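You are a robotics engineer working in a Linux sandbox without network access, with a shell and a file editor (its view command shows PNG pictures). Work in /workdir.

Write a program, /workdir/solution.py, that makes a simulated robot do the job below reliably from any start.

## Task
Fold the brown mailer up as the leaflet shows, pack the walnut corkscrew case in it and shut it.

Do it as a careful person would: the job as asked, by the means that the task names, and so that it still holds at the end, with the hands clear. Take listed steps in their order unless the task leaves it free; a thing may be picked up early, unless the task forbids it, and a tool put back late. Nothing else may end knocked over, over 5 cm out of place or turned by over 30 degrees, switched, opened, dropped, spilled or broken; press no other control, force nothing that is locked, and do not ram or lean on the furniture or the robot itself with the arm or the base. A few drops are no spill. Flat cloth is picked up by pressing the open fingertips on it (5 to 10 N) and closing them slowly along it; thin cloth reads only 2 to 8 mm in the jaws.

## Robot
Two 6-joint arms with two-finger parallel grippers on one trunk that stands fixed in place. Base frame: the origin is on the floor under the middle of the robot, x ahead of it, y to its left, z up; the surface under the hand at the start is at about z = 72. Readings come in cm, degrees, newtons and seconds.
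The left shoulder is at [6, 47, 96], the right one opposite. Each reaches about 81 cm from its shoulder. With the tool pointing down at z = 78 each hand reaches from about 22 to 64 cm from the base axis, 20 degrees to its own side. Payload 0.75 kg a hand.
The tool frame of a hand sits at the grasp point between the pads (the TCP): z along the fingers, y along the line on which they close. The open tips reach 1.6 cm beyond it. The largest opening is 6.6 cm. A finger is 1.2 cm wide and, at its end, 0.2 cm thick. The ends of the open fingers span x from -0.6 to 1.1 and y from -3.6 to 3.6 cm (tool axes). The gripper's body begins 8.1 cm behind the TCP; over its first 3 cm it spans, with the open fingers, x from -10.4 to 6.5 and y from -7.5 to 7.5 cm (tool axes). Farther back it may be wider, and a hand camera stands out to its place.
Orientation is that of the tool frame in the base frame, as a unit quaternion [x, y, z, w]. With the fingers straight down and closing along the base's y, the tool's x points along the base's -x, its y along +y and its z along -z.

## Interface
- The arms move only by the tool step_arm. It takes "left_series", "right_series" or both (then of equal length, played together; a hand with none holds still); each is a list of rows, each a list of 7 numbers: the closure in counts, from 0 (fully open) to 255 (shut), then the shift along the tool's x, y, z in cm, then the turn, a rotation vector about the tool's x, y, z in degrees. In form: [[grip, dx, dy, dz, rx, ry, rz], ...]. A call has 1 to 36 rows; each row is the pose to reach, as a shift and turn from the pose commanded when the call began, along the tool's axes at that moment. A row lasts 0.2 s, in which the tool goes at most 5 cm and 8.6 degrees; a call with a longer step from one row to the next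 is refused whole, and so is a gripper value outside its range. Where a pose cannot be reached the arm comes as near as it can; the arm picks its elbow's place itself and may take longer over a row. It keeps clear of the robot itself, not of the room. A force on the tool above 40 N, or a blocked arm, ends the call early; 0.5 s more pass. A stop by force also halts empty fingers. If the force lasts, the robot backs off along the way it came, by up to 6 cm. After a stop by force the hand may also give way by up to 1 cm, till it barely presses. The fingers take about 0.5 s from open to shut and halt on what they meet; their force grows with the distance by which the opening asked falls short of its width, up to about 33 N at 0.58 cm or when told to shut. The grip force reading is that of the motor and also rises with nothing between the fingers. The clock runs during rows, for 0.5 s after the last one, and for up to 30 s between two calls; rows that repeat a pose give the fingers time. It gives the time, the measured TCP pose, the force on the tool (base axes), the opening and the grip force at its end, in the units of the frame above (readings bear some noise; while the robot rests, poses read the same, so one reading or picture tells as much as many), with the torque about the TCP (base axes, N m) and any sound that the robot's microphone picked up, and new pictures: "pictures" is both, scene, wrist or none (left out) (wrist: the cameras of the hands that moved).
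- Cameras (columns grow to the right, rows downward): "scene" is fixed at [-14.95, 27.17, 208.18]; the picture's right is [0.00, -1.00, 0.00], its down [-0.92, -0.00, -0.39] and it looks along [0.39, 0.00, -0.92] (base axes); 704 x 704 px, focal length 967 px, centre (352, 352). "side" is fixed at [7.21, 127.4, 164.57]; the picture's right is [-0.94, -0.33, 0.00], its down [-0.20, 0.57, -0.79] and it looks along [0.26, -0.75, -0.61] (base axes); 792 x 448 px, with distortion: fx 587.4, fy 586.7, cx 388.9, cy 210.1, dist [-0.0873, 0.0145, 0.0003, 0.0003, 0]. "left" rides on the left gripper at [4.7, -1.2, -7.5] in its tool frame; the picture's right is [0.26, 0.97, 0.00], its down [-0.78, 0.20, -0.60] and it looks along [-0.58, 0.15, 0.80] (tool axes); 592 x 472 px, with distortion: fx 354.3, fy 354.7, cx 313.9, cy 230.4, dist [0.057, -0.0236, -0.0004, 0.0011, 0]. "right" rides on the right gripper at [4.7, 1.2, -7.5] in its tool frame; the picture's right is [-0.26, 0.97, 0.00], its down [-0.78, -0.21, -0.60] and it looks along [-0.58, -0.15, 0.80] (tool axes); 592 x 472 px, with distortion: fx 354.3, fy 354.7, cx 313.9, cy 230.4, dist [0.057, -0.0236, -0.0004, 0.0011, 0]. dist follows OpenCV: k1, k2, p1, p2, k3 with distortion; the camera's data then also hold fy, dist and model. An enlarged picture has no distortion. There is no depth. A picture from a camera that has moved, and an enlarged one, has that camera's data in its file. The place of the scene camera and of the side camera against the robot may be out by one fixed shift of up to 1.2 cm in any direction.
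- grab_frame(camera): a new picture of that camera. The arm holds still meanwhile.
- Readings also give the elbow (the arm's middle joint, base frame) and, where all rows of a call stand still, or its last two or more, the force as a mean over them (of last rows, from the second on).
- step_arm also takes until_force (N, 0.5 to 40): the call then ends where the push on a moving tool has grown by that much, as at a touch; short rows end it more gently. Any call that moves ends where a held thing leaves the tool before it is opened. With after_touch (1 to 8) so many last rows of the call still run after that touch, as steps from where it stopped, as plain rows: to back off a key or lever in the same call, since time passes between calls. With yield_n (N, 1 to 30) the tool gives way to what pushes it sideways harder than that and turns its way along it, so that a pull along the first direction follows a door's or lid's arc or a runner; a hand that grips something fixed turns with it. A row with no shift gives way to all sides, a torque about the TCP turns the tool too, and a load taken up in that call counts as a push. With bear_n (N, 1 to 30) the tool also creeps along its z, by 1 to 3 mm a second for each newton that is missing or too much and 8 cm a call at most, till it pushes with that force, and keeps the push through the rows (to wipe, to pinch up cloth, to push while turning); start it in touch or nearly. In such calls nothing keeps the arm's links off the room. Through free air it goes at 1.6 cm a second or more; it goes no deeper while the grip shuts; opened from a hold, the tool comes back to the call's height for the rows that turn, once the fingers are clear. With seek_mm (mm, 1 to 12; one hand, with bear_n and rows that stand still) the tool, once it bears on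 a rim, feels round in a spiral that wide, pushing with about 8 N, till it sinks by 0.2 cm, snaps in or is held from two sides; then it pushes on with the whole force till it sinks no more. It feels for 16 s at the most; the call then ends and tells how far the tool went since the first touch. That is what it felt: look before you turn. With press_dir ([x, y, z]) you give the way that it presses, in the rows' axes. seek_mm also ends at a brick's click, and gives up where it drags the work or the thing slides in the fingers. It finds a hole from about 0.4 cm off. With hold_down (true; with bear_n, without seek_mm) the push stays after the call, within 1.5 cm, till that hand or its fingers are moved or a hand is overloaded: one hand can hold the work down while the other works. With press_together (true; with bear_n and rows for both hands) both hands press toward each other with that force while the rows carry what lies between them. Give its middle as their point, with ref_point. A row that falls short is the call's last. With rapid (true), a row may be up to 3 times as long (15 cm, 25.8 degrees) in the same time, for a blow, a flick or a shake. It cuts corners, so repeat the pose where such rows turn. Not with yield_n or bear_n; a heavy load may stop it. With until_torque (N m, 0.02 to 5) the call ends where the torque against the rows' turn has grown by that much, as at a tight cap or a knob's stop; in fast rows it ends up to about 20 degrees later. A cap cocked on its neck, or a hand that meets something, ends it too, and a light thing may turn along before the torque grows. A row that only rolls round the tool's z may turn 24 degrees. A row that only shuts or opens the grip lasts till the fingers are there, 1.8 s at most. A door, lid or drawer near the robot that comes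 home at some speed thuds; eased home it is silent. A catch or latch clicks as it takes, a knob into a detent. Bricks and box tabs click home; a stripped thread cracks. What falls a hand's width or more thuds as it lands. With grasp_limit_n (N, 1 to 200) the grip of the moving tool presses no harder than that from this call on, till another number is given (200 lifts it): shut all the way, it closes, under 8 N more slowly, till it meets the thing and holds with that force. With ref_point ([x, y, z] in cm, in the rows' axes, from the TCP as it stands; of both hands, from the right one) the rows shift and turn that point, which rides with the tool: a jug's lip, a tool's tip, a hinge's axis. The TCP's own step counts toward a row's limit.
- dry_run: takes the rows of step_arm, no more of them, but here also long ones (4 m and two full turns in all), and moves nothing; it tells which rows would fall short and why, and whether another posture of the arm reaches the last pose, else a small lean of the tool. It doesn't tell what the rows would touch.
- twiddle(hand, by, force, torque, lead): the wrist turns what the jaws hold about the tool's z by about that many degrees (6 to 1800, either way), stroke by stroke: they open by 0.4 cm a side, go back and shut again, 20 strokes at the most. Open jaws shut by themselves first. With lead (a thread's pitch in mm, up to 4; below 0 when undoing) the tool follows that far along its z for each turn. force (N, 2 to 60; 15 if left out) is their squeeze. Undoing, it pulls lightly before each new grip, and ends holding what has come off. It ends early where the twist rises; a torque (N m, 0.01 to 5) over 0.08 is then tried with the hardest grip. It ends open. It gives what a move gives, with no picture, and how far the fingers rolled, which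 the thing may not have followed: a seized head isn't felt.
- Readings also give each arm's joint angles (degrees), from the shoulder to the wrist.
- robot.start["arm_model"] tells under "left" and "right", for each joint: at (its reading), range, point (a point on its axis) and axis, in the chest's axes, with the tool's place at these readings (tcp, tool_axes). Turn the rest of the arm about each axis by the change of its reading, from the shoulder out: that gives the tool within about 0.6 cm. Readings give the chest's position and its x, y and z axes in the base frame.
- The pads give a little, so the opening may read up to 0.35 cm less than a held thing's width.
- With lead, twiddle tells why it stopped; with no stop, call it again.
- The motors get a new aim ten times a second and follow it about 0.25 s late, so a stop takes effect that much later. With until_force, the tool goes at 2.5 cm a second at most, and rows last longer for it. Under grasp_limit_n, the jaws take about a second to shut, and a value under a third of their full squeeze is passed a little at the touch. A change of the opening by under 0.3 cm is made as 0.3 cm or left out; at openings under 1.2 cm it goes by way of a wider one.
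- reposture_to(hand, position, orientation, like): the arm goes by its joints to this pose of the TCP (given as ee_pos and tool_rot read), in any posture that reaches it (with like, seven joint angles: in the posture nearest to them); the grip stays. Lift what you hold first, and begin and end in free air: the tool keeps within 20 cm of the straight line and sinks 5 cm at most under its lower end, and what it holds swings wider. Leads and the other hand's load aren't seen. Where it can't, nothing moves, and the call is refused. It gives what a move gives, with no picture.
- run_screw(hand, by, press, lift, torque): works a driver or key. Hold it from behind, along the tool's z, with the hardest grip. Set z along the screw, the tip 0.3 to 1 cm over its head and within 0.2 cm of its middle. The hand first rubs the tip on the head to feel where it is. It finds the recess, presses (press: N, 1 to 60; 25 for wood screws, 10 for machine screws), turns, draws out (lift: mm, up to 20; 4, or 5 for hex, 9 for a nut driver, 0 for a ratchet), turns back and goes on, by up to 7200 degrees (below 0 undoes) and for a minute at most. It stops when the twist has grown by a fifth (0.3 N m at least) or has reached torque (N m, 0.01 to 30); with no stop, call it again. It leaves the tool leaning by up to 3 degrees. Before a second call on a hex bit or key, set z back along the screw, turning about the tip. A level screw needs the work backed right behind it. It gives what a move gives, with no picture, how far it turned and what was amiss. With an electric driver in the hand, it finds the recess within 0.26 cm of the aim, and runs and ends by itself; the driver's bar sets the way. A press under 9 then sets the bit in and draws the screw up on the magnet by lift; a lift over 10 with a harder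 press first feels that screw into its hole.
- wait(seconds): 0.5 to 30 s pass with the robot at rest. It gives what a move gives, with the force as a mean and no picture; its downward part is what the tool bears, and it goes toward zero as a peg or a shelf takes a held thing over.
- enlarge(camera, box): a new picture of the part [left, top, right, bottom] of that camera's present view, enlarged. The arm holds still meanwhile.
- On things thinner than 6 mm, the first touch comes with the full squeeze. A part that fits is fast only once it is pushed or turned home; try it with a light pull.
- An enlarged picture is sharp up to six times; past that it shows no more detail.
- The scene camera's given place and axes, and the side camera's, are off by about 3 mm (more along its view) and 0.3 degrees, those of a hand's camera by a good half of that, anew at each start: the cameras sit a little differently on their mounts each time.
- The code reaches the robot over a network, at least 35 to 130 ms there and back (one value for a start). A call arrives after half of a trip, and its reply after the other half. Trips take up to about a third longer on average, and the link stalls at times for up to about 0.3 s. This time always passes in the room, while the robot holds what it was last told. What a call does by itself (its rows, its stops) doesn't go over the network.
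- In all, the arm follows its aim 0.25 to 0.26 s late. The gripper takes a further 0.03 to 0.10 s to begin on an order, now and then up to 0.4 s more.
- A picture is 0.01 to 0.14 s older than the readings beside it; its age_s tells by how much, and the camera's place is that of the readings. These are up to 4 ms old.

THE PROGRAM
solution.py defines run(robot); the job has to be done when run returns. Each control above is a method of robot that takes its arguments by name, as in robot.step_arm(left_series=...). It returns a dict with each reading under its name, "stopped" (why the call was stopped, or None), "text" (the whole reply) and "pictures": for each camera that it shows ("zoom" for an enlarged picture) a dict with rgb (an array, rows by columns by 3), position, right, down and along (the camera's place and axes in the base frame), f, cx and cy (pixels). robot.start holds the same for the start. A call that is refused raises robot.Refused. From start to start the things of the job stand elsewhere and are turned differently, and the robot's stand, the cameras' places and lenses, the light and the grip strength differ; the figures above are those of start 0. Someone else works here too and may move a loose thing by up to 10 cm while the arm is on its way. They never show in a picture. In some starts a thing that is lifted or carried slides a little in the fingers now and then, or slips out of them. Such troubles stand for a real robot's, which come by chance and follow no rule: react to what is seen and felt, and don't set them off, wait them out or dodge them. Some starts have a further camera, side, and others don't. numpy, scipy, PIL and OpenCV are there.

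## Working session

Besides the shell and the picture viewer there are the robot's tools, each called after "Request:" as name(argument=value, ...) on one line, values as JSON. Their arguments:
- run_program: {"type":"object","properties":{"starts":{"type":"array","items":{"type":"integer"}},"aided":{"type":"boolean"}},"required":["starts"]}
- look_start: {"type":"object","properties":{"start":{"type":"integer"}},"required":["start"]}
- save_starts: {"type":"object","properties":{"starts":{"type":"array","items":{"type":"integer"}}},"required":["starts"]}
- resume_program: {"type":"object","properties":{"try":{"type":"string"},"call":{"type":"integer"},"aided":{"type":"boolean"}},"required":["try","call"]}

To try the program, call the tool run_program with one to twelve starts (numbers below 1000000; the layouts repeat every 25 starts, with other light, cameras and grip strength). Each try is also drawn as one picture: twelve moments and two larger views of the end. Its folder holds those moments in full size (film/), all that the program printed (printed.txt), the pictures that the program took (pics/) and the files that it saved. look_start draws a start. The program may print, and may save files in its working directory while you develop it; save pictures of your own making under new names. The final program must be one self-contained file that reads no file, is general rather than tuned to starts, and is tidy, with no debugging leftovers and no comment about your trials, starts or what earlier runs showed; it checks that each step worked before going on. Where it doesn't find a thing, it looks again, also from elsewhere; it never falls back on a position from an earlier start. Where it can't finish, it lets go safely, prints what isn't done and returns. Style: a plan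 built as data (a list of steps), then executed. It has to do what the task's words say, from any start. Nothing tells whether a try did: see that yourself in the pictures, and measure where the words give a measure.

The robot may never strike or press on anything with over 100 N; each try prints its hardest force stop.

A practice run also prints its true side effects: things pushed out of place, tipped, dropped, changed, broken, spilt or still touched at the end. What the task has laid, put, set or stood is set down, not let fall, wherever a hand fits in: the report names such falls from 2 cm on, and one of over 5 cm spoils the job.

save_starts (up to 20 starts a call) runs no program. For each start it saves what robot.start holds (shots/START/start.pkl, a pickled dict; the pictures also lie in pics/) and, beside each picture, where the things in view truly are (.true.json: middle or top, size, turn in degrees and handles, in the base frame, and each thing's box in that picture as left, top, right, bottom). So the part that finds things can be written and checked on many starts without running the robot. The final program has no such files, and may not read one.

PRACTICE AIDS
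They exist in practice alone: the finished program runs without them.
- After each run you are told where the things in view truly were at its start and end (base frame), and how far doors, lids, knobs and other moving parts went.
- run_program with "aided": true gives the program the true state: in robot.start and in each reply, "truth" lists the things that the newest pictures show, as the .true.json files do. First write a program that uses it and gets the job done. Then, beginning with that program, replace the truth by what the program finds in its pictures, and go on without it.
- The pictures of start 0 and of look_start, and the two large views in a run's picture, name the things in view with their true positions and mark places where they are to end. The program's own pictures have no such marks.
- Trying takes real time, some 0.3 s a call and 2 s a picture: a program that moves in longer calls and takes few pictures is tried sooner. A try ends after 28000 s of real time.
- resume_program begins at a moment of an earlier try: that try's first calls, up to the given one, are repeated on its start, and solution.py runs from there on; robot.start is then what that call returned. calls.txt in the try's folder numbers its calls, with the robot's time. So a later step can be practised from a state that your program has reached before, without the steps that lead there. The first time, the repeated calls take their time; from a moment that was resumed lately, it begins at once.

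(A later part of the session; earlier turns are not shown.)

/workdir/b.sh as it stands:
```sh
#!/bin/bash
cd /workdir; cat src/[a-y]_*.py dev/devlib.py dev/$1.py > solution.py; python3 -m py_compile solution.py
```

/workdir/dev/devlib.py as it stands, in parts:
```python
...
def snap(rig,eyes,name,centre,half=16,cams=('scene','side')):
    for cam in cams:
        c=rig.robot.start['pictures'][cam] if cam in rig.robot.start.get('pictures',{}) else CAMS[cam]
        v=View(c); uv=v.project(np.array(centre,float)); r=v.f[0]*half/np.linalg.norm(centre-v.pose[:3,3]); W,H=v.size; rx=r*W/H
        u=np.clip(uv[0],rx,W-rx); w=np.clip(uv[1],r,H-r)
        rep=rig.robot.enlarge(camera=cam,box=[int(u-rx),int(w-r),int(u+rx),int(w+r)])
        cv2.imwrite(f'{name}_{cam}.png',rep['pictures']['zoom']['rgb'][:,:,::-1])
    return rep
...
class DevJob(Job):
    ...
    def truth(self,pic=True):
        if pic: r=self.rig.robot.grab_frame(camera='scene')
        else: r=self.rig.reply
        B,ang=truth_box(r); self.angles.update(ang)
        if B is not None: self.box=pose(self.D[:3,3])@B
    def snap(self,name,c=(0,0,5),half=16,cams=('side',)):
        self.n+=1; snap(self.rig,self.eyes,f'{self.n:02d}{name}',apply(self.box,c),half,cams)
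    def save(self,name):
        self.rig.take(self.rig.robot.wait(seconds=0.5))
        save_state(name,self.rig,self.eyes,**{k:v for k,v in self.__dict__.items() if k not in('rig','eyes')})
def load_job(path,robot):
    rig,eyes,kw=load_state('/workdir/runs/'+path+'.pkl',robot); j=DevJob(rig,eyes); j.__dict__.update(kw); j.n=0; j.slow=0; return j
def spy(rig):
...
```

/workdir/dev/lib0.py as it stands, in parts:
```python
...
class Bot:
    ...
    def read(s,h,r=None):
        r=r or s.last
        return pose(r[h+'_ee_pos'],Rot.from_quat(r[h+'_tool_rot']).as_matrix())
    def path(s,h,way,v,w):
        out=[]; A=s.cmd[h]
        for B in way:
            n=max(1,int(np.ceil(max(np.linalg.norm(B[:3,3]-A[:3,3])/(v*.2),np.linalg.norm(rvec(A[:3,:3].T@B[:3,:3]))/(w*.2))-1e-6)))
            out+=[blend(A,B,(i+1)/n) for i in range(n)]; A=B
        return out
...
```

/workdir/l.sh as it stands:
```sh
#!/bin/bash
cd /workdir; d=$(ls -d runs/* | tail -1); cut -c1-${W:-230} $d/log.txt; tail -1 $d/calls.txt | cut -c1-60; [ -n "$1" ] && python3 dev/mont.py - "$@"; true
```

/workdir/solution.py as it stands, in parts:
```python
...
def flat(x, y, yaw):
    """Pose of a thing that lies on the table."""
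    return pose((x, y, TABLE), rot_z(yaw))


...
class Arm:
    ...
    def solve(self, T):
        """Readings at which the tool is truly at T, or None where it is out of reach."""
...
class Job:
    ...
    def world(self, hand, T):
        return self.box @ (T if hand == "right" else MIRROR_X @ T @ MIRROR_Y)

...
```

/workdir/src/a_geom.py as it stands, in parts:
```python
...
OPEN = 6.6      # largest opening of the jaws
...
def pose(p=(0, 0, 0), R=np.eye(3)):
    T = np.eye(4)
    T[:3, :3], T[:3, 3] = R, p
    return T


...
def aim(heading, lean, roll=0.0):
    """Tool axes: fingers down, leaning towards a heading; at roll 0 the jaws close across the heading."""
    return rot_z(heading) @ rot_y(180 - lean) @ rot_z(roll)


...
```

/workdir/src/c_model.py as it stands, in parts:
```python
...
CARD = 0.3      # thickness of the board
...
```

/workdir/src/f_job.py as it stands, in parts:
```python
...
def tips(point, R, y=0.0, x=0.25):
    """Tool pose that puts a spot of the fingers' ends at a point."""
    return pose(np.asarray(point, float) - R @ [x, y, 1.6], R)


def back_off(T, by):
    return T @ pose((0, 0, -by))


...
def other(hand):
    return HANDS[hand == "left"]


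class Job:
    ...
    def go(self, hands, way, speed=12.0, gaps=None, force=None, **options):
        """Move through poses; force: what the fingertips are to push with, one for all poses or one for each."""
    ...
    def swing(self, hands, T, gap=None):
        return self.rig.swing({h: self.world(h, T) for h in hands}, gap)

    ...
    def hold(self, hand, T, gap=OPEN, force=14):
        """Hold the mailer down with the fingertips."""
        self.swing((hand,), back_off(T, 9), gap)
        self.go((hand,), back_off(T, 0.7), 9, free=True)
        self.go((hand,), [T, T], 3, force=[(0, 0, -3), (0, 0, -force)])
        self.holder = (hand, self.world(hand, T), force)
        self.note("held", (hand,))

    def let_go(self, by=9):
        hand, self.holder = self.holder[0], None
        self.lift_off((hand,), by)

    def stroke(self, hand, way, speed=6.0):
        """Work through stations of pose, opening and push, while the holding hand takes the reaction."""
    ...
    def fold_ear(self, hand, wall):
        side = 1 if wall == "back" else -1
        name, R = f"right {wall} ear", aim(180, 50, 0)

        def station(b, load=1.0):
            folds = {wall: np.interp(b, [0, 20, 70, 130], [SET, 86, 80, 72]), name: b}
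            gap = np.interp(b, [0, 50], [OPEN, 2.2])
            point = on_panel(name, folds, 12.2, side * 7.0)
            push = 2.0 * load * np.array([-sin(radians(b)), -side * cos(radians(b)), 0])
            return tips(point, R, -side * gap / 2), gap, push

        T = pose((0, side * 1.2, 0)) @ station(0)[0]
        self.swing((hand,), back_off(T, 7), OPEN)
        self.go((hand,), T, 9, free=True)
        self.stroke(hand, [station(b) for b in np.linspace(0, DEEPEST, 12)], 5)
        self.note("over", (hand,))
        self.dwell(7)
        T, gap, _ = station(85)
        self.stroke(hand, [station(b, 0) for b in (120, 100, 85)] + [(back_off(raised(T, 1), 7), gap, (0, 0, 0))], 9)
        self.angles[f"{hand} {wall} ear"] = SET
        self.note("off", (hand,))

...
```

```bash
cd /workdir && cat src/d_see.py src/e_eyes.py; cat dev/e11.py dev/e7.py dev/e13.py dev/mont.py; cat runs/030_start2/log.txt | cut -c1-200; grep " wait" runs/030_start2/calls.txt | cut -c1-80
```

```text
# ---------------------------------------------------------------- pictures

class View:
    """A picture with its camera."""

    def __init__(self, picture):
        self.rgb = np.asarray(picture["rgb"])
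        self.f = np.array([picture["f"], picture.get("fy", picture["f"])])
        self.centre = np.array([picture["cx"], picture["cy"]]) - 0.5
        self.dist = picture.get("dist")
        axes = np.stack([picture["right"], picture["down"], picture["along"]], 1)
        self.pose = pose(picture["position"], Rotation.from_matrix(axes).as_matrix())
        self.size = np.array(self.rgb.shape[1::-1])
        image = cv2.GaussianBlur(self.rgb.astype(np.float32), (0, 0), 0.8)
        self.light = image.mean(2)
        self.warm = np.log((image[..., 0] + 6) / (image[..., 1] + 6))

    def project(self, points, camera=None):
        c = apply(inv(self.pose if camera is None else camera), points)
        depth = np.maximum(c[..., 2], 0.3 * np.linalg.norm(c, axis=-1))
        x, y = c[..., 0] / depth, c[..., 1] / depth
        if self.dist is not None:
            k1, k2, p1, p2, k3 = self.dist
            r = np.minimum(x * x + y * y, 2.0)
            g = 1 + r * (k1 + r * (k2 + r * k3))
            x, y = x * g + 2 * p1 * x * y + p2 * (r + 2 * x * x), y * g + p1 * (r + 2 * y * y) + 2 * p2 * x * y
        return np.stack([x, y], -1) * self.f + self.centre

    def inside(self, uv, margin=3):
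        return np.all((uv > margin) & (uv < self.size - margin), -1)

    @staticmethod
    def at(image, uv):
        return map_coordinates(image, [uv[..., 1], uv[..., 0]], order=1, mode="nearest")


HALF_OUTLINE = [
    (0, -8.88), (0.55, -9.0), (0.9, -9.35), (1.07, -9.95), (8.6, -9.95), (8.6, -9.78), (10.75, -9.65), (13.28, -8.2),
    (13.28, -5.87), (12.9, -5.48), (13.72, -5.33), (13.72, -4.93), (14.3, -4.9), (18.97, -4.62), (18.97, -1),
    (19.25, -0.8), (19.25, 0.8), (18.97, 1), (18.97, 4.62), (14.3, 4.9), (13.72, 4.93), (13.72, 5.33), (12.9, 5.48),
    (13.28, 5.87), (13.28, 8.2), (10.75, 9.65), (8.6, 9.78), (8.6, 9.95), (7.8, 10), (7.8, 10.2), (8.4, 10.35),
    (9.2, 10.8), (10, 11.7), (10.8, 13), (11.63, 14.45), (11.63, 17.9), (7.8, 19.3), (7.8, 20), (7.27, 20),
    (7.27, 22.1), (7.1, 22.95), (6.68, 23.56), (6.05, 24), (5.2, 24.15), (0, 24.15)]
OUTLINE = np.array(HALF_OUTLINE + [(-x, y) for x, y in HALF_OUTLINE[-2:0:-1]])
SLOTS = [np.array([(x - 0.235, -1.08), (x - 0.235, 1.08), (x + 0.235, 1.08), (x + 0.235, -1.08)]) for x in (-8.2, 8.2)]


def edge_points(polygons, height, step=0.3):
    """Points along the longer edges of polygons, with their outward normals."""
    points, normals = [], []
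    for corners in polygons:
        for a, b in zip(corners, np.roll(corners, -1, 0)):
            length = np.linalg.norm(b - a)
            n = int(length / step) if length > 0.7 else 0
            for k in range(n):
                points.append([*(a + (b - a) * (k + 0.5) / n), height])
                normals.append([(b - a)[1] / length, (a - b)[0] / length, 0])
    return np.array(points), np.array(normals)


BLANK_EDGE = edge_points([OUTLINE] + SLOTS, CARD)


def plan_view(view, height, scale):
    """Pixels of a grid of table places, with the grid's first corner."""
    corner = np.array([5.0, -45.0])
    x, y = np.meshgrid(np.arange(0, 80, 1 / scale), np.arange(0, 105, 1 / scale))
    uv = view.project(np.stack([x + corner[0], y + corner[1], np.full_like(x, height)], -1))
    return uv, corner


def table_tone(warm, light):
    """The commonest tone among the greenest parts: that of the table."""
    tones = warm[light > 0.6 * np.median(light)]
    tones = tones[tones < np.percentile(tones, 10) + 0.08]
    return np.median(tones)


def search_blank(view):
    """Rough pose of the flat blank, and how well its outline matches."""
    scale = 2
    uv, corner = plan_view(view, TABLE + CARD, scale)
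    seen = view.inside(uv)
    warm, light = view.at(view.warm, uv), view.at(view.light, uv)
    tone = warm - table_tone(warm[seen], light[seen])
    score = ((tone > 0.27) & (tone < 0.65)).astype(np.float32) - (tone < 0.07) * (light > 0.7 * np.median(light[seen]))
    score = cv2.copyMakeBorder((score * seen).astype(np.float32), 60, 60, 60, 60, cv2.BORDER_CONSTANT)
    best = (-1, None)
    for yaw in range(0, 360, 3):
        inner = np.zeros((121, 121), np.uint8)
        cv2.fillPoly(inner, [np.int32((OUTLINE @ rot_z(yaw)[:2, :2].T * scale + 60) * 16)], 1, shift=4)
        ring = cv2.dilate(inner, np.ones((9, 9), np.uint8)) - inner
        shape = (inner / inner.sum() - ring / ring.sum()).astype(np.float32) / 2
        _, top, _, where = cv2.minMaxLoc(cv2.matchTemplate(score, shape, cv2.TM_CCORR))
        if top > best[0]:
            best = (top, flat(*(corner + np.array(where) / scale), yaw))
    return best[1], best[0]


def find_edges(view, camera, points, normals, reach):
    """Where the board truly ends near each model point: the points used, their pixels and the edges' normals."""
    uv = view.project(points, camera)
    along = view.project(points + 0.02 * np.cross([0, 0, 1], normals), camera) - uv
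    across = along[:, ::-1] * [1, -1] / (np.linalg.norm(along, axis=1)[:, None] + 1e-9)
    across *= np.sign(((view.project(points + 0.02 * normals, camera) - uv) * across).sum(1))[:, None]
    rays = points - camera[:3, 3]
    use = np.flatnonzero(view.inside(uv) & (rays @ camera[:3, 2] > 0.6 * np.linalg.norm(rays, axis=1)))
    if len(use) < 10:
        return use[:0], uv[:0], across[:0]
    steps = np.arange(-reach - 5, reach + 5.1, 0.5)
    line = uv[use, None] + steps[None, :, None] * across[use, None]
    warm, light = view.at(view.warm, line), view.at(view.light, line)
    red = np.maximum(warm - np.percentile(warm, 5) - 0.15, 0) * light
    fall = red[:, 8:-12] - red[:, 12:-8]
    fall = fall * (warm[:, :-20] - warm[:, 20:] > 0.2) * (light[:, 20:] > 0.45 * light[:, :-20])
    k = np.clip(fall.argmax(1), 1, fall.shape[1] - 2)
    a, b, c = (fall[np.arange(len(k)), k + i] for i in (-1, 0, 1))
    offset = steps[10:-10][k] + 0.6 + 0.25 * np.clip((a - c) / np.minimum(a - 2 * b + c, -1e-6), -1, 1)
    good = b > 0.06 * np.median(light[:, :-20])
    return use[good], (uv[use] + offset[:, None] * across[use])[good], across[use][good]


def fit_outline(view, camera_of, spread, reaches):
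    """Fit the parameters of a camera pose in the blank's frame to the blank's outline."""
    points, normals = BLANK_EDGE
    x, found = np.zeros(len(spread)), None
    for reach in reaches:
        use, uv, across = found = find_edges(view, camera_of(x), points, normals, reach)
        if len(use) < 25:
            return None

        def misfit(x):
            return np.r_[((view.project(points[use], camera_of(x)) - uv) * across).sum(1), x / spread]

        fit = least_squares(misfit, x, loss="cauchy", f_scale=max(0.7, reach / 5))
        x, close = fit.x, np.abs(fit.fun[:len(use)]) < 1.2
    return x, (points[found[0][close]], found[1][close], found[2][close])


# ---------------------------------------------------------------- looking and calibrating

class Eyes:
    """Finds things with the scene camera and calibrates the arms against the flat blank."""

    def __init__(self, rig):
        self.rig, self.robot = rig, rig.robot
        self.scene = View(rig.robot.start["pictures"]["scene"])
        self.camera = self.scene.pose       # the scene camera's pose, corrected once the blank is measured
        self.sights = {h: [] for h in HANDS}

    def grab(self):
        view = View(self.robot.grab_frame(camera="scene")["pictures"]["scene"])
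        view.pose = self.camera
        return view

    def zoom(self, points):
        """An enlarged picture of the part of the scene that holds these points."""
        uv = self.scene.project(points, self.camera)
        middle, half = (uv.max(0) + uv.min(0)) / 2, (uv.max(0) - uv.min(0)).max() / 2 + 8
        half = min(max(half, self.scene.size.min() / 12), self.scene.size.min() / 2)
        middle = np.clip(middle, half, self.scene.size - half)
        box = [int(v) for v in (*(middle - half), *(middle + half))]
        view = View(self.robot.enlarge(camera="scene", box=box)["pictures"]["zoom"])
        view.pose = self.camera
        return view

    def find_blank(self, first=False):
        """Pose of the flat blank."""
        rough, match = search_blank(self.grab())
        if match < 0.5:
            raise Failed("the flat mailer is not in sight")
        view = self.zoom(apply(rough, np.c_[OUTLINE, np.zeros(len(OUTLINE))]))

        def placed(x):
            return rough @ pose((x[0], x[1], 0), rot_z(x[2]))

        def camera(x):
            return pose(x[3] * view.pose[:3, 2]) @ view.pose if first else view.pose

        fit = fit_outline(view, lambda x: inv(placed(x)) @ camera(x), np.array([2, 2, 5, 1.0]), (20, 8, 4, 2))
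        if fit is None:
            raise Failed("the mailer's outline is not clear")
        self.camera = camera(fit[0])
        return placed(fit[0])

    def sight(self, hand, blank):
        """Take a picture of the blank from the hand and add it to the arm's calibration."""
        arm = self.rig.arms[hand]
        view = View(self.robot.grab_frame(camera=hand)["pictures"][hand])
        mount = inv(arm.read) @ view.pose
        guess = inv(blank) @ arm.true() @ mount @ nudge(arm.mount)
        if len(self.sights[hand]) < 2:
            guess = self.line_up(view, guess)
        fit = fit_outline(view, lambda x: guess @ nudge(x), np.array([1, 1, 1, 3, 3, 3.0]), (30, 15, 7, 3, 2))
        if fit is None or len(fit[1][0]) < 60:
            return False
        points, uv, across = fit[1]
        self.sights[hand].append((view, arm.q, arm.read, mount, apply(blank, points), uv, across))
        self.calibrate(hand)
        return True

    @staticmethod
    def line_up(view, camera):
        """Turn a badly known camera till the blank's outline lies between board and table."""
        points, normals = BLANK_EDGE[0][:-14:3], BLANK_EDGE[1][:-14:3]
        tone = view.warm - table_tone(view.warm[::4, ::4], view.light[::4, ::4])
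        score = ((tone > 0.25) * 1.0 - (tone < 0.1)) * (view.light > 0.45 * np.percentile(view.light, 80))

        def match(C):
            inner, outer = view.project(points - 0.6 * normals, C), view.project(points + 0.6 * normals, C)
            seen = view.inside(inner) & view.inside(outer)
            return (view.at(score, inner[seen]) - view.at(score, outer[seen])).sum()

        steps = np.arange(-9, 9.1, 1.5)
        return max((camera @ pose(R=rot([a, b, c])) for a in steps for b in steps for c in (-5, -2.5, 0, 2.5, 5)), key=match)

    def calibrate(self, hand):
        arm = self.rig.arms[hand]
        spread = np.array([1, 1, 1, 3, 3, 3, 1, 1, 0.6, 0.15, 0.15, 0.15, 0.2, 0.2, 0.2])

        def misfit(x):
            arm.offset, arm.shift, arm.mount = x[:6], x[6:9], x[9:15]
            out = [x[:15] / spread, x[15:] / np.tile([0.04, 0.04, 0.04, 0.12, 0.12, 0.12], len(self.sights[hand]))]
            for own, (view, q, read, mount, points, uv, across) in zip(x[15:].reshape(-1, 6), self.sights[hand]):
                camera = arm.true_at(q, read) @ mount @ nudge(arm.mount) @ nudge(own)
                out.append(((view.project(points, camera) - uv) * across).sum(1) / 1.5)
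            return np.concatenate(out)

        start = np.r_[arm.offset, arm.shift, arm.mount, np.zeros(6 * len(self.sights[hand]))]
        fit = least_squares(misfit, start, max_nfev=8)
        misfit(fit.x)
        self.residual = fit.x[15:].reshape(-1, 6)


def survey_poses(arm, blank):
    """Poses from which the hand's camera sees the blank, with the wrist turned various ways."""
    middle = apply(blank, [0, 4, 0])
    ray = middle - arm.shoulder
    heading = degrees(atan2(ray[1], ray[0]))
    poses = []
    for back, height, lean, roll in ((12, 21, 0, 0), (8, 16, 10, 55), (7, 12, 25, 0), (8, 16, 10, -55), (6, 19, -12, 0)):
        R = aim(heading, lean, roll)
        for nearer in range(0, 24, 3):
            T = pose(middle + back * unit(R[:, 0] * [1, 1, 0]) - nearer * unit(ray * [1, 1, 0]) + [0, 0, height], R)
            T[0, 3] = max(T[0, 3], 25)
            if arm.solve(pose(2 * unit(ray)) @ T) is not None:
                poses.append(T)
                break
    return poses


def parked(hand):
    return pose((29, -SIDE[hand] * 33, TABLE + 32), aim(SIDE[hand] * 31, 0))




def run(robot):
    j=load_job('025_start2/s4',robot); rig=j.rig; spy(rig); j.truth()
    j.lift_off(RIGHT); j.swing(RIGHT,pose((14,0,14),aim(180,20,180)))
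    j.press(RIGHT,5,0,30,14,180,180); j.note('hold'); j.truth()
    def finger(a,outside=0.0):
        R=aim(180,np.interp(a,[85,135],[5.5,35]),90); g=np.interp(a,[90,120],[6.6,3.5])
        A={'right outer':a,'right top':0.6*min(a,14),'right inner':0.5*min(a,14)}
        d=np.interp(a,[25,70],[0,2])
        p=on_panel('right inner',A,18.97,-2.5)-(0,0,d) if a<78 else on_panel('right inner',A,16.97,-2.5)
        return tips(p-outside*R[:,1],R,-g/2),g
    def sweep(angles,f=None):
        W=[finger(a) for a in angles]; j.go(LEFT,[w[0] for w in W],7,[w[1] for w in W],force=f)
    T=finger(0,.45)[0]
    j.swing(LEFT,raised(T,14),OPEN); j.go(LEFT,raised(T,.5),8,free=True); j.go(LEFT,T,3,force=(0,0,-4))
    j.go(LEFT,[finger(0)[0]]*2,1.5,force=[(-5,0,-3),(-5,0,-1)]); j.note('pushed',LEFT)
    sweep(range(4,41,4),(-4.5,0,0)); j.note('40',LEFT)
    at=40
    for to,hold,back in ((88,0,30),(88,0,30),(88,0,30),(88,10,30),(88,30,40),(88,90,45),(126,0,52),(126,30,58),(126,90,62)):
        sweep(np.linspace(at,to,9)[1:],(-1.5,0,0)); say('to',angles(rig.reply))
        for k in range(0,hold,30): rig.take(robot.wait(seconds=min(30,hold)))
        if hold: say('held',hold,angles(rig.reply))
        sweep(np.linspace(to,back,9)[1:]); say('back',angles(rig.reply)); at=back
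    for k in range(3): rig.take(robot.wait(seconds=30)); say('later',angles(rig.reply))
    j.save('s5')
def run(robot):
    rig=Rig(robot); eyes=Eyes(rig); j=DevJob(rig,eyes)
    rig.swing({h:parked(h) for h in HANDS})
    B=eyes.find_blank(first=True); say(B[:3,3],yaw_of(B))
    for h in HANDS:
        arm=rig.arms[h]
        for T in survey_poses(arm,B):
            rig.swing({h:T}); ok=eyes.sight(h,B)
        say(h,arm.offset,arm.shift)
        rig.swing({h:parked(h)})
    j.box=B; Bt,_=truth_box(robot.grab_frame(camera='scene')); j.D=pose(B[:3,3]-Bt[:3,3]); say('D',j.D[:3,3],yaw_of(Bt))
    for h in ('right','left'):
        j.press(h,2,0); j.note('press',h); say(rig.reply['text'])
        low=apply(j.here(h),[-.3,0,1.6])[2]; say('low',low); rig.arms[h].shift[2]-=low-CARD+0.05
        if h=='left':
            G=flat(33,7,-90); T=rig.arms[h].true_at(rig.arms[h].goal)
            rig.move({h:G@inv(B)@T},speed=6); j.box=G; j.note('slid',h)
        j.lift_off(h); rig.swing({h:parked(h)})
    j.box=eyes.find_blank(); say(j.box[:3,3],yaw_of(j.box))
    j.save('s1')


def run(robot):
    j=load_job('028_start2/s3',robot); rig=j.rig; spy(rig); j.truth()
    hand='left'
    def station(a, load=1.0):
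        R = aim(-110, 5.5, 90)
        edge = on_panel("lid", {"back": a, "lid": 0.85 * min(a, 16)}, 9.2, 18.78)
        return tips(edge, R, -OPEN / 2), OPEN, load * 5.5 * np.array([-0.42, -0.91, 0])
    j.hold('right', tips((2.5, 0.5, CARD), aim(90, 18, 180), x=-0.3))
    T,gap,push=station(0)
    def pic(n): j.aimed=T; j.note(n,LEFT); wsnap(rig,hand,n,[.25,3.3,1.6],45)
    outside = pose(-1.0 * unit(push)) @ T
    j.swing(LEFT, raised(outside, 7), gap); j.go(LEFT, raised(outside, 0.5), 9, free=True); pic('a0')
    j.go(LEFT, outside, 3, force=(0, 0, -4)); pic('a1')
    j.stroke(hand,[(T,gap,(0,0,-2.5))],3); pic('a2')
    j.stroke(hand,[(T,gap,push-[0,0,2])],3); pic('a3')
    for k,a in enumerate((0.7,1.5,3,6,10)):
        T=station(a)[0]; j.stroke(hand,[station(a)],3); pic(f'b{k}'); say(angles(rig.reply,.3))
import sys,glob,cv2,numpy as np
d=sorted(glob.glob('/workdir/runs/*'))[-1] if sys.argv[1]=='-' else '/workdir/runs/'+sys.argv[1]
fs=sorted(f for p in sys.argv[4:] for f in glob.glob(d+'/'+p)); cols=int(sys.argv[2]); W=int(sys.argv[3]); ims=[]
for f in fs:
    im=cv2.imread(f); im=cv2.resize(im,(W,int(im.shape[0]*W/im.shape[1])),interpolation=cv2.INTER_AREA)
    im=(255*(im/255.)**0.75).astype(np.uint8)
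    cv2.putText(im,f.split('/')[-1][:-4],(4,16),0,.5,(0,255,255),1); ims.append(im)
H=max(i.shape[0] for i in ims); ims=[np.pad(i,((0,H-i.shape[0]),(0,0),(0,0))) for i in ims]
while len(ims)%cols: ims.append(0*ims[0])
cv2.imwrite('/workdir/v/a.png',np.vstack([np.hstack(ims[i:i+cols]) for i in range(0,len(ims),cols)]))
85s pinched L miss(-0.0 -0.0 -0.0) g4.5 F16  @34.6,4.4 -87 t0  
88s tilted L miss(-0.1 0.1 -0.0) g4.4 F30 F=54 @34.6,4.4 -87 t0  
94s eased L miss(-0.1 0.5 -0.5) g1.1 F13 F=22 @34.6,4.3 -87 t0  
96s opened L miss(0.2 0.2 0.2) g5.5 F7 F=20 @35.9,4.2 -85 t0  
98s off F=22 @35.9,4.2 -85 t0  
106s held R miss(0.3 0.1 -0.2) g6.6 F17 F=22 @35.9,4.2 -85 t0  
112s k0 L miss(0.4 -0.1 0.1) g6.3 F8 H(0.4 -0.1 -0.1) F16 F=53 @35.8,4.1 -85 t0  
113s k5 L miss(0.4 0.4 0.1) g3.6 F8 H(0.4 -0.2 -0.1) F18 F=99 @35.8,4.1 -85 t1  
115s k10 L miss(0.3 0.1 0.2) g3.0 F11 H(0.4 -0.2 -0.1) F20 F=129 @35.8,4.2 -85 t0  
115s over L miss(0.3 0.1 0.2) g3.0 F11 H(0.4 -0.2 -0.1) F20 F=129 @35.8,4.2 -85 t0  
126s dwelt L miss(0.3 0.3 0.1) g3.1 F8 H(0.4 -0.2 -0.1) F18 F=132 @35.8,4.2 -85 t0  
129s off H(0.5 -0.2 -0.2) F16 F=78 @35.8,4.2 -85 t0  
saved s3 t 137.7
150s held R miss(0.0 -0.2 -0.1) g6.6 F15 F=78 @35.7,4.1 -86 t0  
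157s caught L miss(0.0 -0.5 0.1) g6.6 F9 H(-0.0 0.1 -0.0) F12 F=78 @35.4,3.8 -85 t0  
161s up L miss(0.5 -0.4 0.0) g6.6 F17 H(0.2 0.2 -0.1) F15 B=75 F=77 lw=4 lid=10 @34.8,3.0 -83 t0  
170s off H(0.2 0.1 -0.1) F17 B=37 F=77 @34.7,3.0 -83 t0  
saved s4 t 173.4
186s held R miss(0.2 -0.0 -0.2) g6.6 F17 B=37 F=77 @34.6,2.9 -83 t0  
192s k0 L miss(0.2 -0.3 0.1) g6.6 F20 H(0.2 -0.0 -0.2) F17 B=64 F=77 lid=5 @34.6,2.9 -83 t0  
194s k5 L miss(0.1 -0.3 -0.0) g5.0 F18 H(0.2 -0.0 -0.2) F16 B=101 F=77 lid=8 @34.6,2.9 -83 t0  
196s k10 L miss(-0.1 -0.1 -0.1) g4.0 F6 H(0.2 -0.0 -0.2) F16 B=135 F=77 lid=9 @34.6,2.9 -83 t0  
196s over L miss(-0.1 -0.1 -0.1) g4.0 F6 H(0.2 -0.0 -0.2) F16 B=135 F=77 lid=9 @34.6,2.9 -83 t0  
206s dwelt L miss(-0.2 -0.2 -0.3) g4.0 F4 H(0.2 -0.0 -0.2) F17 B=136 F=77 lid=9 @34.6,2.9 -83 t0  
209s k0 L miss(-0.1 0.1 -0.1) g6.0 F15 H(0.2 -0.0 -0.2) F16 B=79 F=77 @34.6,2.9 -83 t0  
210s k5 L miss(-0.1 0.1 -0.2) g6.6 F18 H(0.2 -0.0 -0.2) F15 B=79 F=77 @34.6,2.9 -83 t0  
211s off H(0.2 -0.0 -0.2) F16 B=79 F=77 @34.6,2.9 -83 t0  
saved s5 t 216.6
40 63.1 s wait
49 76.1 s wait
56 92.3 s wait
69 125.5 s wait
75 137.7 s wait
85 165.9 s wait
90 173.4 s wait
100 206.3 s wait
107 216.6 s wait
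```

View /workdir/start0/pics/000_scene.png

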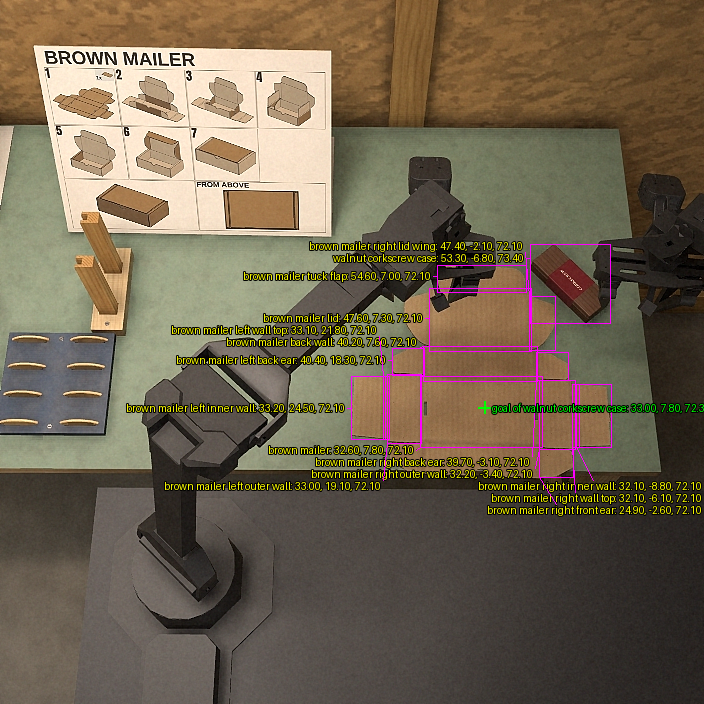

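```bash
cd /workdir && cat > dev/e14.py <<'EOF'


def run(robot):
    j=load_job('030_start2/s5',robot); rig=j.rig; spy(rig); j.truth()
    for hand in ('left','right'):
        j.swing((hand,),pose((20,-1,18),aim(180,30,0)),OPEN)
        j.hold(other(hand), tips((3.5, -1.5, CARD), aim(180, 25, 180), x=-0.3), 4)
        for wall in ('front','back'):
            j.slow=4 if hand=='left' else 0
            j.fold_ear(hand,wall)
            j.snap(hand[0]+wall[0],half=14)
        j.swing((hand,),pose((22,-1,18),aim(180,30,0)),OPEN)
        j.let_go(12); j.truth()
    j.save('s6')
EOF
./b.sh e14 && python3 dev/fake.py
```

```text
held    r[ 52 46 91 35 31 108] low=3.5 card=0.8(right wing) fing=0.7(front)
FAILED the left hand cannot reach [29.6 15.1 75.1]Traceback (most recent call last):
  File "/workdir/solution.py", line 805, in fold_ear
    self.go((hand,), T, 9, free=True)
    ~~~~~~~^^^^^^^^^^^^^^^^^^^^^^^^^^
  File "/workdir/solution.py", line 622, in go
    ways = {h: [self.rig.arms[h].loaded(self.world(h, T), self.box[:3, :3] @ (F * [SIDE[h], 1, 1]))
                ~~~~~~~~~~~~~~~~~~~~~~~^^^^^^^^^^^^^^^^^^^^^^^^^^^^^^^^^^^^^^^^^^^^^^^^^^^^^^^^^^^^
  File "/workdir/solution.py", line 149, in loaded
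    q = self.reach(T)
  File "/workdir/solution.py", line 185, in reach
    raise Failed(f"the {self.hand} hand cannot reach {np.round(T[:3, 3], 1)}")
solution.Failed: the left hand cannot reach [29.6 15.1 75.1]
```

```bash
cd /workdir && cat dev/u.py; cat > dev/ik.py <<'EOF'
import sys,pickle,numpy as np,os
sys.path.insert(0,'/workdir')
import solution as S
from solution import *
class Fake:
    start={}
j=load_job('030_start2/s5',Fake()); j.box=flat(35.3,4,-90)
def ik(h,T):
    a=j.rig.arms[h]; r=a.range.copy(); a.range=np.array([[-999,999]]*6); q=a.solve(j.world(h,T)); a.range=r
    if q is None: return 'far'
    return ' '.join(f'{v:4.0f}' for v in q)+('' if a.solve(j.world(h,T)) is not None else ' X')
EOF
cat > /tmp/t.py <<'EOF'
exec(open('/workdir/dev/ik.py').read())
print(j.rig.arms['left'].range)
for lean in (20,30,40,50,60,70):
  for Y in (-7,7):
    T=tips((12,Y,2),aim(180,lean,0))
    print(lean,Y,'L',ik('left',T),' R',ik('right',T))
EOF
python3 /tmp/t.py
```

```text
import json,cv2,numpy as np,glob,pickle
def loadpic(path):
    c=json.load(open(path.replace('.png','.json')))
    c={k:(np.array(v) if isinstance(v,list) else v) for k,v in c.items()}
    c['rgb']=cv2.imread(path)[:,:,::-1].copy()
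    return c
def proj(c,P):
    P=np.asarray(P,float); d=P-c['position']
    x=d@c['right']; y=d@c['down']; z=d@c['along']
    x=x/z;y=y/z
    if 'dist' in c and c['dist'] is not None:
        k1,k2,p1,p2,k3=c['dist']; r=x*x+y*y; g=1+k1*r+k2*r*r+k3*r**3
        x,y=x*g+2*p1*x*y+p2*(r+2*x*x), y*g+p1*(r+2*y*y)+2*p2*x*y
    return np.stack([c['f']*x+c['cx'],c.get('fy',c['f'])*y+c['cy']],-1)
def rect(c,o,yaw,x0,x1,y0,y1,s,z=72.28):
    X,Y=np.meshgrid(np.arange(x0,x1,1/s),np.arange(y1,y0,-1/s))
    a=np.radians(yaw)
    P=np.stack([o[0]+X*np.cos(a)-Y*np.sin(a),o[1]+X*np.sin(a)+Y*np.cos(a),0*X+z],-1)
    uv=proj(c,P).astype(np.float32)-0.5
    return cv2.remap(c['rgb'],uv[...,0],uv[...,1],cv2.INTER_LINEAR)
[[-175.  175.]
 [-104.   70.]
 [   2.  178.]
 [-175.  175.]
 [-105.  126.]
 [-175.  175.]]
20 -7 L   47   25  126   43   22  -92  R   55   31  112   32   22  -61
20 7 L   33   37   99   27   38  -87  R   41   43   86   26   38  -66
30 -7 L   42   26  131   82   24 -135  R   52   31  118   74   18 -105
30 7 L   29   37  104   49   36 -110  R   38   42   93   47   33  -88
40 -7 L   37   29  135  104   34 -161  R   49   32  123  109   25 -143
40 7 L   25   39  107   69   40 -131  R   35   43   97   71   33 -113
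50 -7 L   33   34  137  112   47 -175 X  R   46   36  126  124   38 -161
50 7 L   22   42  108   82   48 -147  R   32   45  100   90   40 -133
60 -7 L   29   40  137  115   60 -183 X  R   43   41  127  130   52 -171
60 7 L   19   47  109   91   57 -158  R   29   49  101  102   49 -146
70 -7 L   25   48  135  114   73  171  R   41   48  127  132   66 -176 X
70 7 L   17   52  107   96   68 -165  R   27   54  101  109   60 -155
```

```bash
cd /workdir && python3 - <<'EOF'
import re
s=open('src/f_job.py').read()
s=s.replace('''        name, R = f"right {wall} ear", aim(180, 50, 0)

        def station(b, load=1.0):
''','''        name = f"right {wall} ear"

        def station(b, load=1.0):
            R = aim(np.interp(b, [30, 110], [180, 155]), 45) if wall == "back" else aim(185, 36)
''')
open('src/f_job.py','w').write(s)
EOF
./b.sh e14 && python3 dev/fake.py
```

```text
held    r[ 52 46 91 35 31 108] low=3.5 card=0.8(right wing) fing=0.7(front)
over    l[ 46  33 116  80  26 -125] low=3.4 card=0.3(left wing) fing=1.0(left front ear) Hcard=0.1(front)
off     l[ 36  17 126  64  33 -116] low=3.5 card=0.3(left wing) fing=2.9 Hcard=0.4(front)
FAILED the left hand cannot reach [34.6 10.4 76.2]Traceback (most recent call last):
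  File "/workdir/dev/fake.py", line 61, in stroke
    return _stroke(j,hand,way,*a,**k)
  File "/workdir/solution.py", line 681, in stroke
    ways = {hand: [self.rig.arms[hand].loaded(self.world(hand, T), F) for (T, _, _), F in zip(way, pushes)]}
                   ~~~~~~~~~~~~~~~~~~~~~~~~~~^^^^^^^^^^^^^^^^^^^^^^^^
  File "/workdir/solution.py", line 149, in loaded
    q = self.reach(T)
  File "/workdir/solution.py", line 185, in reach
    raise Failed(f"the {self.hand} hand cannot reach {np.round(T[:3, 3], 1)}")
solution.Failed: the left hand cannot reach [34.6 10.4 76.2]
```

```bash
cd /workdir && python3 - <<'EOF'
s=open('src/f_job.py').read()
s=s.replace('''aim(np.interp(b, [30, 110], [180, 155]), 45) if wall == "back" else aim(185, 36)''','''aim(np.interp(b, [30, 110], [180, 155]), 36) if wall == "back" else aim(180, 33)''')
s=s.replace("gap = np.interp(b, [0, 50], [OPEN, 2.2])","gap = np.interp(b, [0, 40], [4, 1.5])")
s=s.replace("self.swing((hand,), back_off(T, 7), OPEN)\n        self.go((hand,), T, 9, free=True)\n        self.stroke(hand, [station(b) for","self.swing((hand,), back_off(T, 7), 4)\n        self.go((hand,), T, 9, free=True)\n        self.stroke(hand, [station(b) for")
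open('src/f_job.py','w').write(s)
s=open('dev/e14.py').read()
s=s.replace("tips((3.5, -1.5, CARD), aim(180, 25, 180), x=-0.3), 4)","tips((3, -0.8, CARD), aim(90, 10, 180), x=-0.3))")
open('dev/e14.py','w').write(s)
EOF
./b.sh e14 && python3 dev/fake.py
```

```text
held    r[ 62  52  73  -7  51 -119] plat=4.9 card=1.0(tuck) fing=2.9
over    l[ 49  31 117  76  21 -115] hh=1.1 low=5.3 plat=4.4 q5=21.4 HH=1.0 card=1.0(left wing) fing=1.0(left front ear) Hcard=2.4(front)
off     l[ 40  15 127  59  28 -104] hh=1.8 plat=5.0 q5=21.4 HH=1.4 card=1.0(left wing) fing=2.7 Hcard=2.4(lid)
over    l[ 49  32 116 128  9 -145] hh=1.6 low=4.7 plat=4.4 q5=9.1 HH=1.1 card=1.1(left wing) fing=0.1(left front ear) Hcard=1.3(lid)
off     l[ 43  14 131  83  16 -111] hh=1.8 low=5.6 plat=5.0 q5=9.4 HH=1.4 card=1.4(left wing) fing=0.2(left front ear) Hcard=2.5(lid)
held    l[ 60  47  86 -13  49 -112] plat=4.2 q5=20.8 card=2.6 fing=1.3(left front ear)
over    r[ 49 38 102 60 29 -98] hh=0.9 low=5.3 plat=3.7 HH=1.0 card=1.1(right wing) fing=1.0(right front ear) Hcard=0.8(left front ear)
off     r[ 40 24 110 52 36 -96] hh=1.8 plat=4.3 HH=1.4 card=1.1(right wing) fing=2.7 Hcard=1.0(left front ear)
over    r[ 49 38 102 72 13 -88] hh=1.8 low=4.6 plat=3.8 q5=13.1 HH=1.1 card=1.2(right wing) fing=0.1(right front ear) Hcard=1.0(left front ear)
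off     r[ 41 22 115 64 24 -92] hh=1.8 low=5.6 plat=4.3 q5=13.1 HH=1.4 card=1.5(right wing) fing=0.2(right front ear) Hcard=1.0(left front ear)
```

```bash
cd /workdir && python3 - <<'EOF'
s=open('src/f_job.py').read()
s=s.replace('''aim(np.interp(b, [30, 110], [180, 155]), 36)''','''aim(np.interp(b, [30, 110], [180, 168]), 40)''')
s=s.replace("gap = np.interp(b, [0, 40], [4, 1.5])","gap = 1.3")
s=s.replace("self.swing((hand,), back_off(T, 7), 4)","self.swing((hand,), back_off(T, 7), 1.3)")
open('src/f_job.py','w').write(s)
s=open('dev/e14.py').read()
s=s.replace("('front','back')","('back','front')").replace("tips((3, -0.8,","tips((2.7, -0.8,")
open('dev/e14.py','w').write(s)
EOF
./b.sh e14 && python3 dev/fake.py
```

```text
held    r[ 62  53  72  -7  51 -119] plat=4.9 card=0.9(tuck) fing=2.8
over    l[ 44  34 117 111  21 -142] hh=2.0 low=4.0 plat=4.4 q5=20.6 HH=1.9 card=0.1(left wing) fing=0.1(left back ear) Hcard=1.3(lid)
off     l[ 37  16 131  89  26 -130] hh=2.7 low=4.9 plat=5.0 q5=20.9 HH=2.4 card=0.2(left wing) fing=2.7 Hcard=2.5(lid)
over    l[ 49  31 117  76  21 -115] hh=0.9 low=5.3 plat=3.0 q5=21.3 HH=0.9 card=1.1(left wing) fing=0.2(left front ear) Hcard=2.4(front)
off     l[ 40  15 127  59  27 -104] hh=1.5 plat=5.0 q5=21.3 HH=1.1 card=1.1(left wing) fing=1.0(left back ear) Hcard=2.4(lid)
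held    l[ 60  47  85 -13  49 -112] plat=4.3 card=2.6 fing=1.5(left front ear)
over    r[ 45  40 101  80  24 -109] hh=2.1 low=3.9 plat=3.8 q5=24.2 HH=1.9 card=0.1(right wing) fing=0.2(right back ear) Hcard=1.2(left front ear)
off     r[ 36  25 114  71  32 -110] hh=2.8 low=4.9 plat=4.3 q5=24.3 HH=2.4 card=0.3(right wing) fing=2.8 Hcard=1.2(left front ear)
over    r[ 49 38 102 60 29 -98] hh=0.8 low=5.3 plat=3.8 HH=0.9 card=1.2(right wing) fing=0.2(right front ear) Hcard=1.1(left front ear)
off     r[ 40 24 110 52 36 -96] hh=1.5 plat=4.3 HH=1.1 card=1.2(right wing) fing=1.0(right back ear) Hcard=1.2(left front ear)
```

```bash
cd /workdir && sed -i 's/\[180, 168\]), 40)/[180, 160]), 42)/' src/f_job.py && ./b.sh e14 && python3 dev/fake.py | cut -c1-170
```

```text
held    r[ 62  53  72  -7  51 -119] plat=4.9 card=0.9(tuck) fing=2.8
over    l[ 47  33 120 139  20 -161] hh=2.2 low=3.6 plat=4.4 q5=19.8 HH=2.0 card=1.1(left wing) fing=0.1(left back ear) Hcard=1.3(lid)
off     l[ 39  16 135 109  24 -143] hh=2.8 low=4.6 plat=5.0 q5=20.2 HH=2.5 card=1.6(left wing) fing=3.1 Hcard=2.5(lid)
over    l[ 49  31 117  76  21 -115] hh=0.9 low=5.3 plat=3.0 q5=21.3 HH=0.9 card=1.1(left wing) fing=0.2(left front ear) Hcard=2.4(front)
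off     l[ 40  15 127  59  27 -104] hh=1.5 plat=5.0 q5=21.3 HH=1.1 card=1.1(left wing) fing=1.0(left back ear) Hcard=2.4(lid)
held    l[ 60  47  85 -13  49 -112] plat=4.3 card=2.6 fing=1.5(left front ear)
over    r[ 46  39 105  99  19 -120] hh=2.3 low=3.6 plat=3.8 q5=19.2 HH=2.0 card=1.1(right wing) fing=0.2(right back ear) Hcard=1.2(left front ear)
off     r[ 37  24 118  83  28 -116] hh=2.9 low=4.6 plat=4.3 q5=19.4 HH=2.5 card=1.6(right wing) fing=3.1 Hcard=1.2(left front ear)
over    r[ 49 38 102 60 29 -98] hh=0.8 low=5.3 plat=3.8 HH=0.9 card=1.2(right wing) fing=0.2(right front ear) Hcard=1.1(left front ear)
off     r[ 40 24 110 52 36 -96] hh=1.5 plat=4.3 HH=1.1 card=1.2(right wing) fing=1.0(right back ear) Hcard=1.2(left front ear)
```

Request:
resume_program(try="030_start2", call=107, aided=true)

```text
start 2: the program ran to its end; ended at 317 s after 45 calls; force stops 0; side effects: none; picture: runs/031_start2/film.png
truly, at the start (base frame, cm): brown mailer middle [29.2, 1.5, 72.1], turned -78.0 degrees; walnut corkscrew case middle [58.2, -10.7, 73.4], turned 57.0 degrees; brown mailer inside top [29.6, 1.6, 72.3], turned -78.0 degrees; brown mailer right inner wall middle [32.7, -14.8, 72.1], turned to 0.0 degrees (shut 90.0, open 0.0); brown mailer right wall top middle [32.1, -12.2, 72.1], turned to 0.0 degrees (shut 90.0, open 0.0); brown mailer left lid wing middle [42.0, 13.9, 72.1], turned to 0.0 degrees (shut 90.0, open 0.0); brown mailer left back ear middle [34.2, 13.5, 72.1], turned to 0.0 degrees (shut 90.0, open 0.0); brown mailer right outer wall middle [31.6, -9.5, 72.1], turned to -0.0 degrees (shut 90.0, open 0.0); brown mailer right back ear middle [38.7, -7.4, 72.1], turned to 0.0 degrees (shut 90.0, open 0.0);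 brown mailer lid middle [43.8, 4.6, 72.1], turned to -0.0 degrees (shut 90.0, open 0.0); brown mailer back wall middle [36.6, 3.1, 72.1], turned to -0.0 degrees (shut 90.0, open 0.0); brown mailer tuck flap middle [50.7, 6.1, 72.1], turned to 0.0 degrees (shut 90.0, open 0.0); brown mailer left outer wall middle [26.9, 12.5, 72.1], turned to -0.0 degrees (shut 90.0, open 0.0); brown mailer right front ear middle [24.2, -10.5, 72.1], turned to -0.0 degrees (shut 90.0, open 0.0); brown mailer right lid wing middle [45.9, -4.5, 72.1], turned to 0.0 degrees (shut 90.0, open 0.0); brown mailer left wall top middle [26.3, 15.2, 72.1], turned to -0.0 degrees (shut 90.0, open 0.0)
truly, at the end (base frame, cm): brown mailer middle [34.3, 2.7, 72.1], turned -83.0 degrees; walnut corkscrew case middle [58.2, -10.7, 73.4], turned 57.0 degrees; brown mailer inside top [34.7, 2.8, 72.3], turned -83.0 degrees; brown mailer front wall middle [28.5, 2.0, 74.4], turned to 72.2 degrees (shut 90.0, open 0.0); brown mailer lid middle [42.7, 3.8, 81.4], turned to 1.0 degrees (shut 90.0, open 0.0); brown mailer left front ear middle [29.6, 10.8, 75.0], turned to 86.0 degrees (shut 90.0, open 0.0); brown mailer tuck flap middle [45.0, 4.0, 88.0], turned to 0.9 degrees (shut 90.0, open 0.0); brown mailer left lid wing middle [41.6, 13.1, 81.5], turned to 1.1 degrees (shut 90.0, open 0.0); brown mailer left back ear middle [37.1, 12.2, 75.0], turned to 76.1 degrees (shut 90.0, open 0.0); brown mailer back wall middle [40.3, 3.5, 74.4], turned to 69.8 degrees (shut 90.0, open 0.0); brown mailer right front ear middle [31.7, -6.4, 75.0], turned to 83.6 degrees (shut 90.0, open 0.0); brown mailer left outer wall middle [32.9, 13.9, 72.2], turned to 0.2 degrees (shut 90.0, open 0.0); brown mailer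 right lid wing middle [43.9, -5.6, 81.5], turned to 0.1 degrees (shut 90.0, open 0.0); brown mailer right back ear middle [39.3, -5.6, 75.0], turned to 80.7 degrees (shut 90.0, open 0.0); brown mailer left wall top middle [32.6, 16.6, 72.2], turned to 0.5 degrees (shut 90.0, open 0.0); brown mailer right inner wall middle [36.4, -13.8, 72.2], turned to 0.4 degrees (shut 90.0, open 0.0)
truly, parts that move: brown mailer right inner wall turns from 90 (shut) to 0 (open) degrees: 0 at the start, 0 to 0.7 on the way, 0.4 at the end; brown mailer right wall top turns from 90 (shut) to 0 (open) degrees: 0 at the start, -0.6 to 0.6 on the way, -0.4 at the end; brown mailer left lid wing turns from 90 (shut) to 0 (open) degrees: 0 at the start, 0 to 3.8 on the way, 1.1 at the end; brown mailer left back ear turns from 90 (shut) to 0 (open) degrees: 0 at the start, -1.9 to 130.1 on the way, 76.1 at the end; brown mailer right outer wall turns from 90 (shut) to 0 (open) degrees: -0 at the start, -0.1 to 0.9 on the way, 0.2 at the end; brown mailer right back ear turns from 90 (shut) to 0 (open) degrees: 0 at the start, -3.5 to 137.5 on the way, 80.7 at the end; brown mailer lid turns from 90 (shut) to 0 (open) degrees: -0 at the start, -1.1 to 10 on the way, 1 at the end; brown mailer back wall turns from 90 (shut) to 0 (open) degrees: -0 at the start, -0.6 to 135.5 on the way, 69.8 at the end
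```

```bash
cd /workdir; ./l.sh 2 520 '0*_side.png'
```

```text
231s held R miss(0.0 0.1 -0.1) g6.6 F16 B=79 F=77 @34.5,2.8 -83 t0  
236s k0 L miss(0.2 -0.2 0.1) g1.3 F14 H(0.0 0.1 -0.1) F14 B=80 F=77 lbe=44 @34.5,2.8 -83 t0  
237s k4 L miss(0.1 -0.2 0.1) g1.3 F9 H(0.0 0.1 -0.1) F16 B=80 F=77 lbe=85 @34.5,2.8 -83 t0  
238s k8 L miss(-0.2 0.2 0.0) g1.3 F10 H(0.0 0.0 -0.1) F15 B=72 F=77 lbe=128 @34.5,2.8 -83 t0  
238s over L miss(-0.2 0.2 0.0) g1.3 F10 H(0.0 0.0 -0.1) F15 B=72 F=77 lbe=128 @34.5,2.8 -83 t0  
248s off H(0.1 -0.0 -0.1) F17 B=71 F=77 lbe=76 @34.5,2.7 -83 t0  
253s k0 L miss(0.3 -0.0 0.2) g1.3 F9 H(0.2 -0.0 -0.1) F17 B=71 F=79 lbe=76 lfe=39 @34.5,2.6 -83 t0  
254s k4 L miss(0.4 -0.5 0.3) g1.3 F11 H(0.2 -0.0 -0.1) F21 B=71 F=73 lbe=76 lfe=89 @34.5,2.6 -83 t0  
256s k8 L miss(0.5 -1.0 0.2) g1.3 F10 H(0.2 -0.0 -0.1) F14 B=71 F=70 lbe=76 lfe=146 @34.5,2.6 -83 t0  
256s over L miss(0.5 -1.0 0.2) g1.3 F10 H(0.2 -0.0 -0.1) F14 B=71 F=70 lbe=76 lfe=146 @34.5,2.6 -83 t0  
266s off H(0.2 -0.0 -0.1) F13 B=71 F=70 lbe=76 lfe=86 @34.5,2.6 -83 t0  
280s held L miss(-0.0 0.0 -0.1) g6.6 F17 B=71 F=70 lbe=76 lfe=86 @34.5,2.6 -83 t0  
286s over R miss(0.1 0.3 0.1) g1.3 F12 H(-0.0 -0.0 -0.1) F16 B=70 F=70 lbe=76 lfe=86 rbe=135 @34.5,2.6 -83 t0  
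296s off H(-0.0 -0.0 -0.1) F17 B=70 F=70 lbe=76 lfe=86 rbe=81 @34.4,2.6 -83 t0  
303s over R miss(-0.4 -0.5 0.0) g1.3 F9 H(0.0 -0.0 -0.1) F14 B=70 F=72 lbe=76 lfe=86 rbe=81 rfe=142 @34.4,2.6 -83 t0  
312s off H(-0.0 -0.0 -0.0) F14 B=70 F=72 lbe=76 lfe=86 rbe=81 rfe=84 @34.4,2.6 -83 t0  
saved s6 t 317.4
152 317.4 s wait
```

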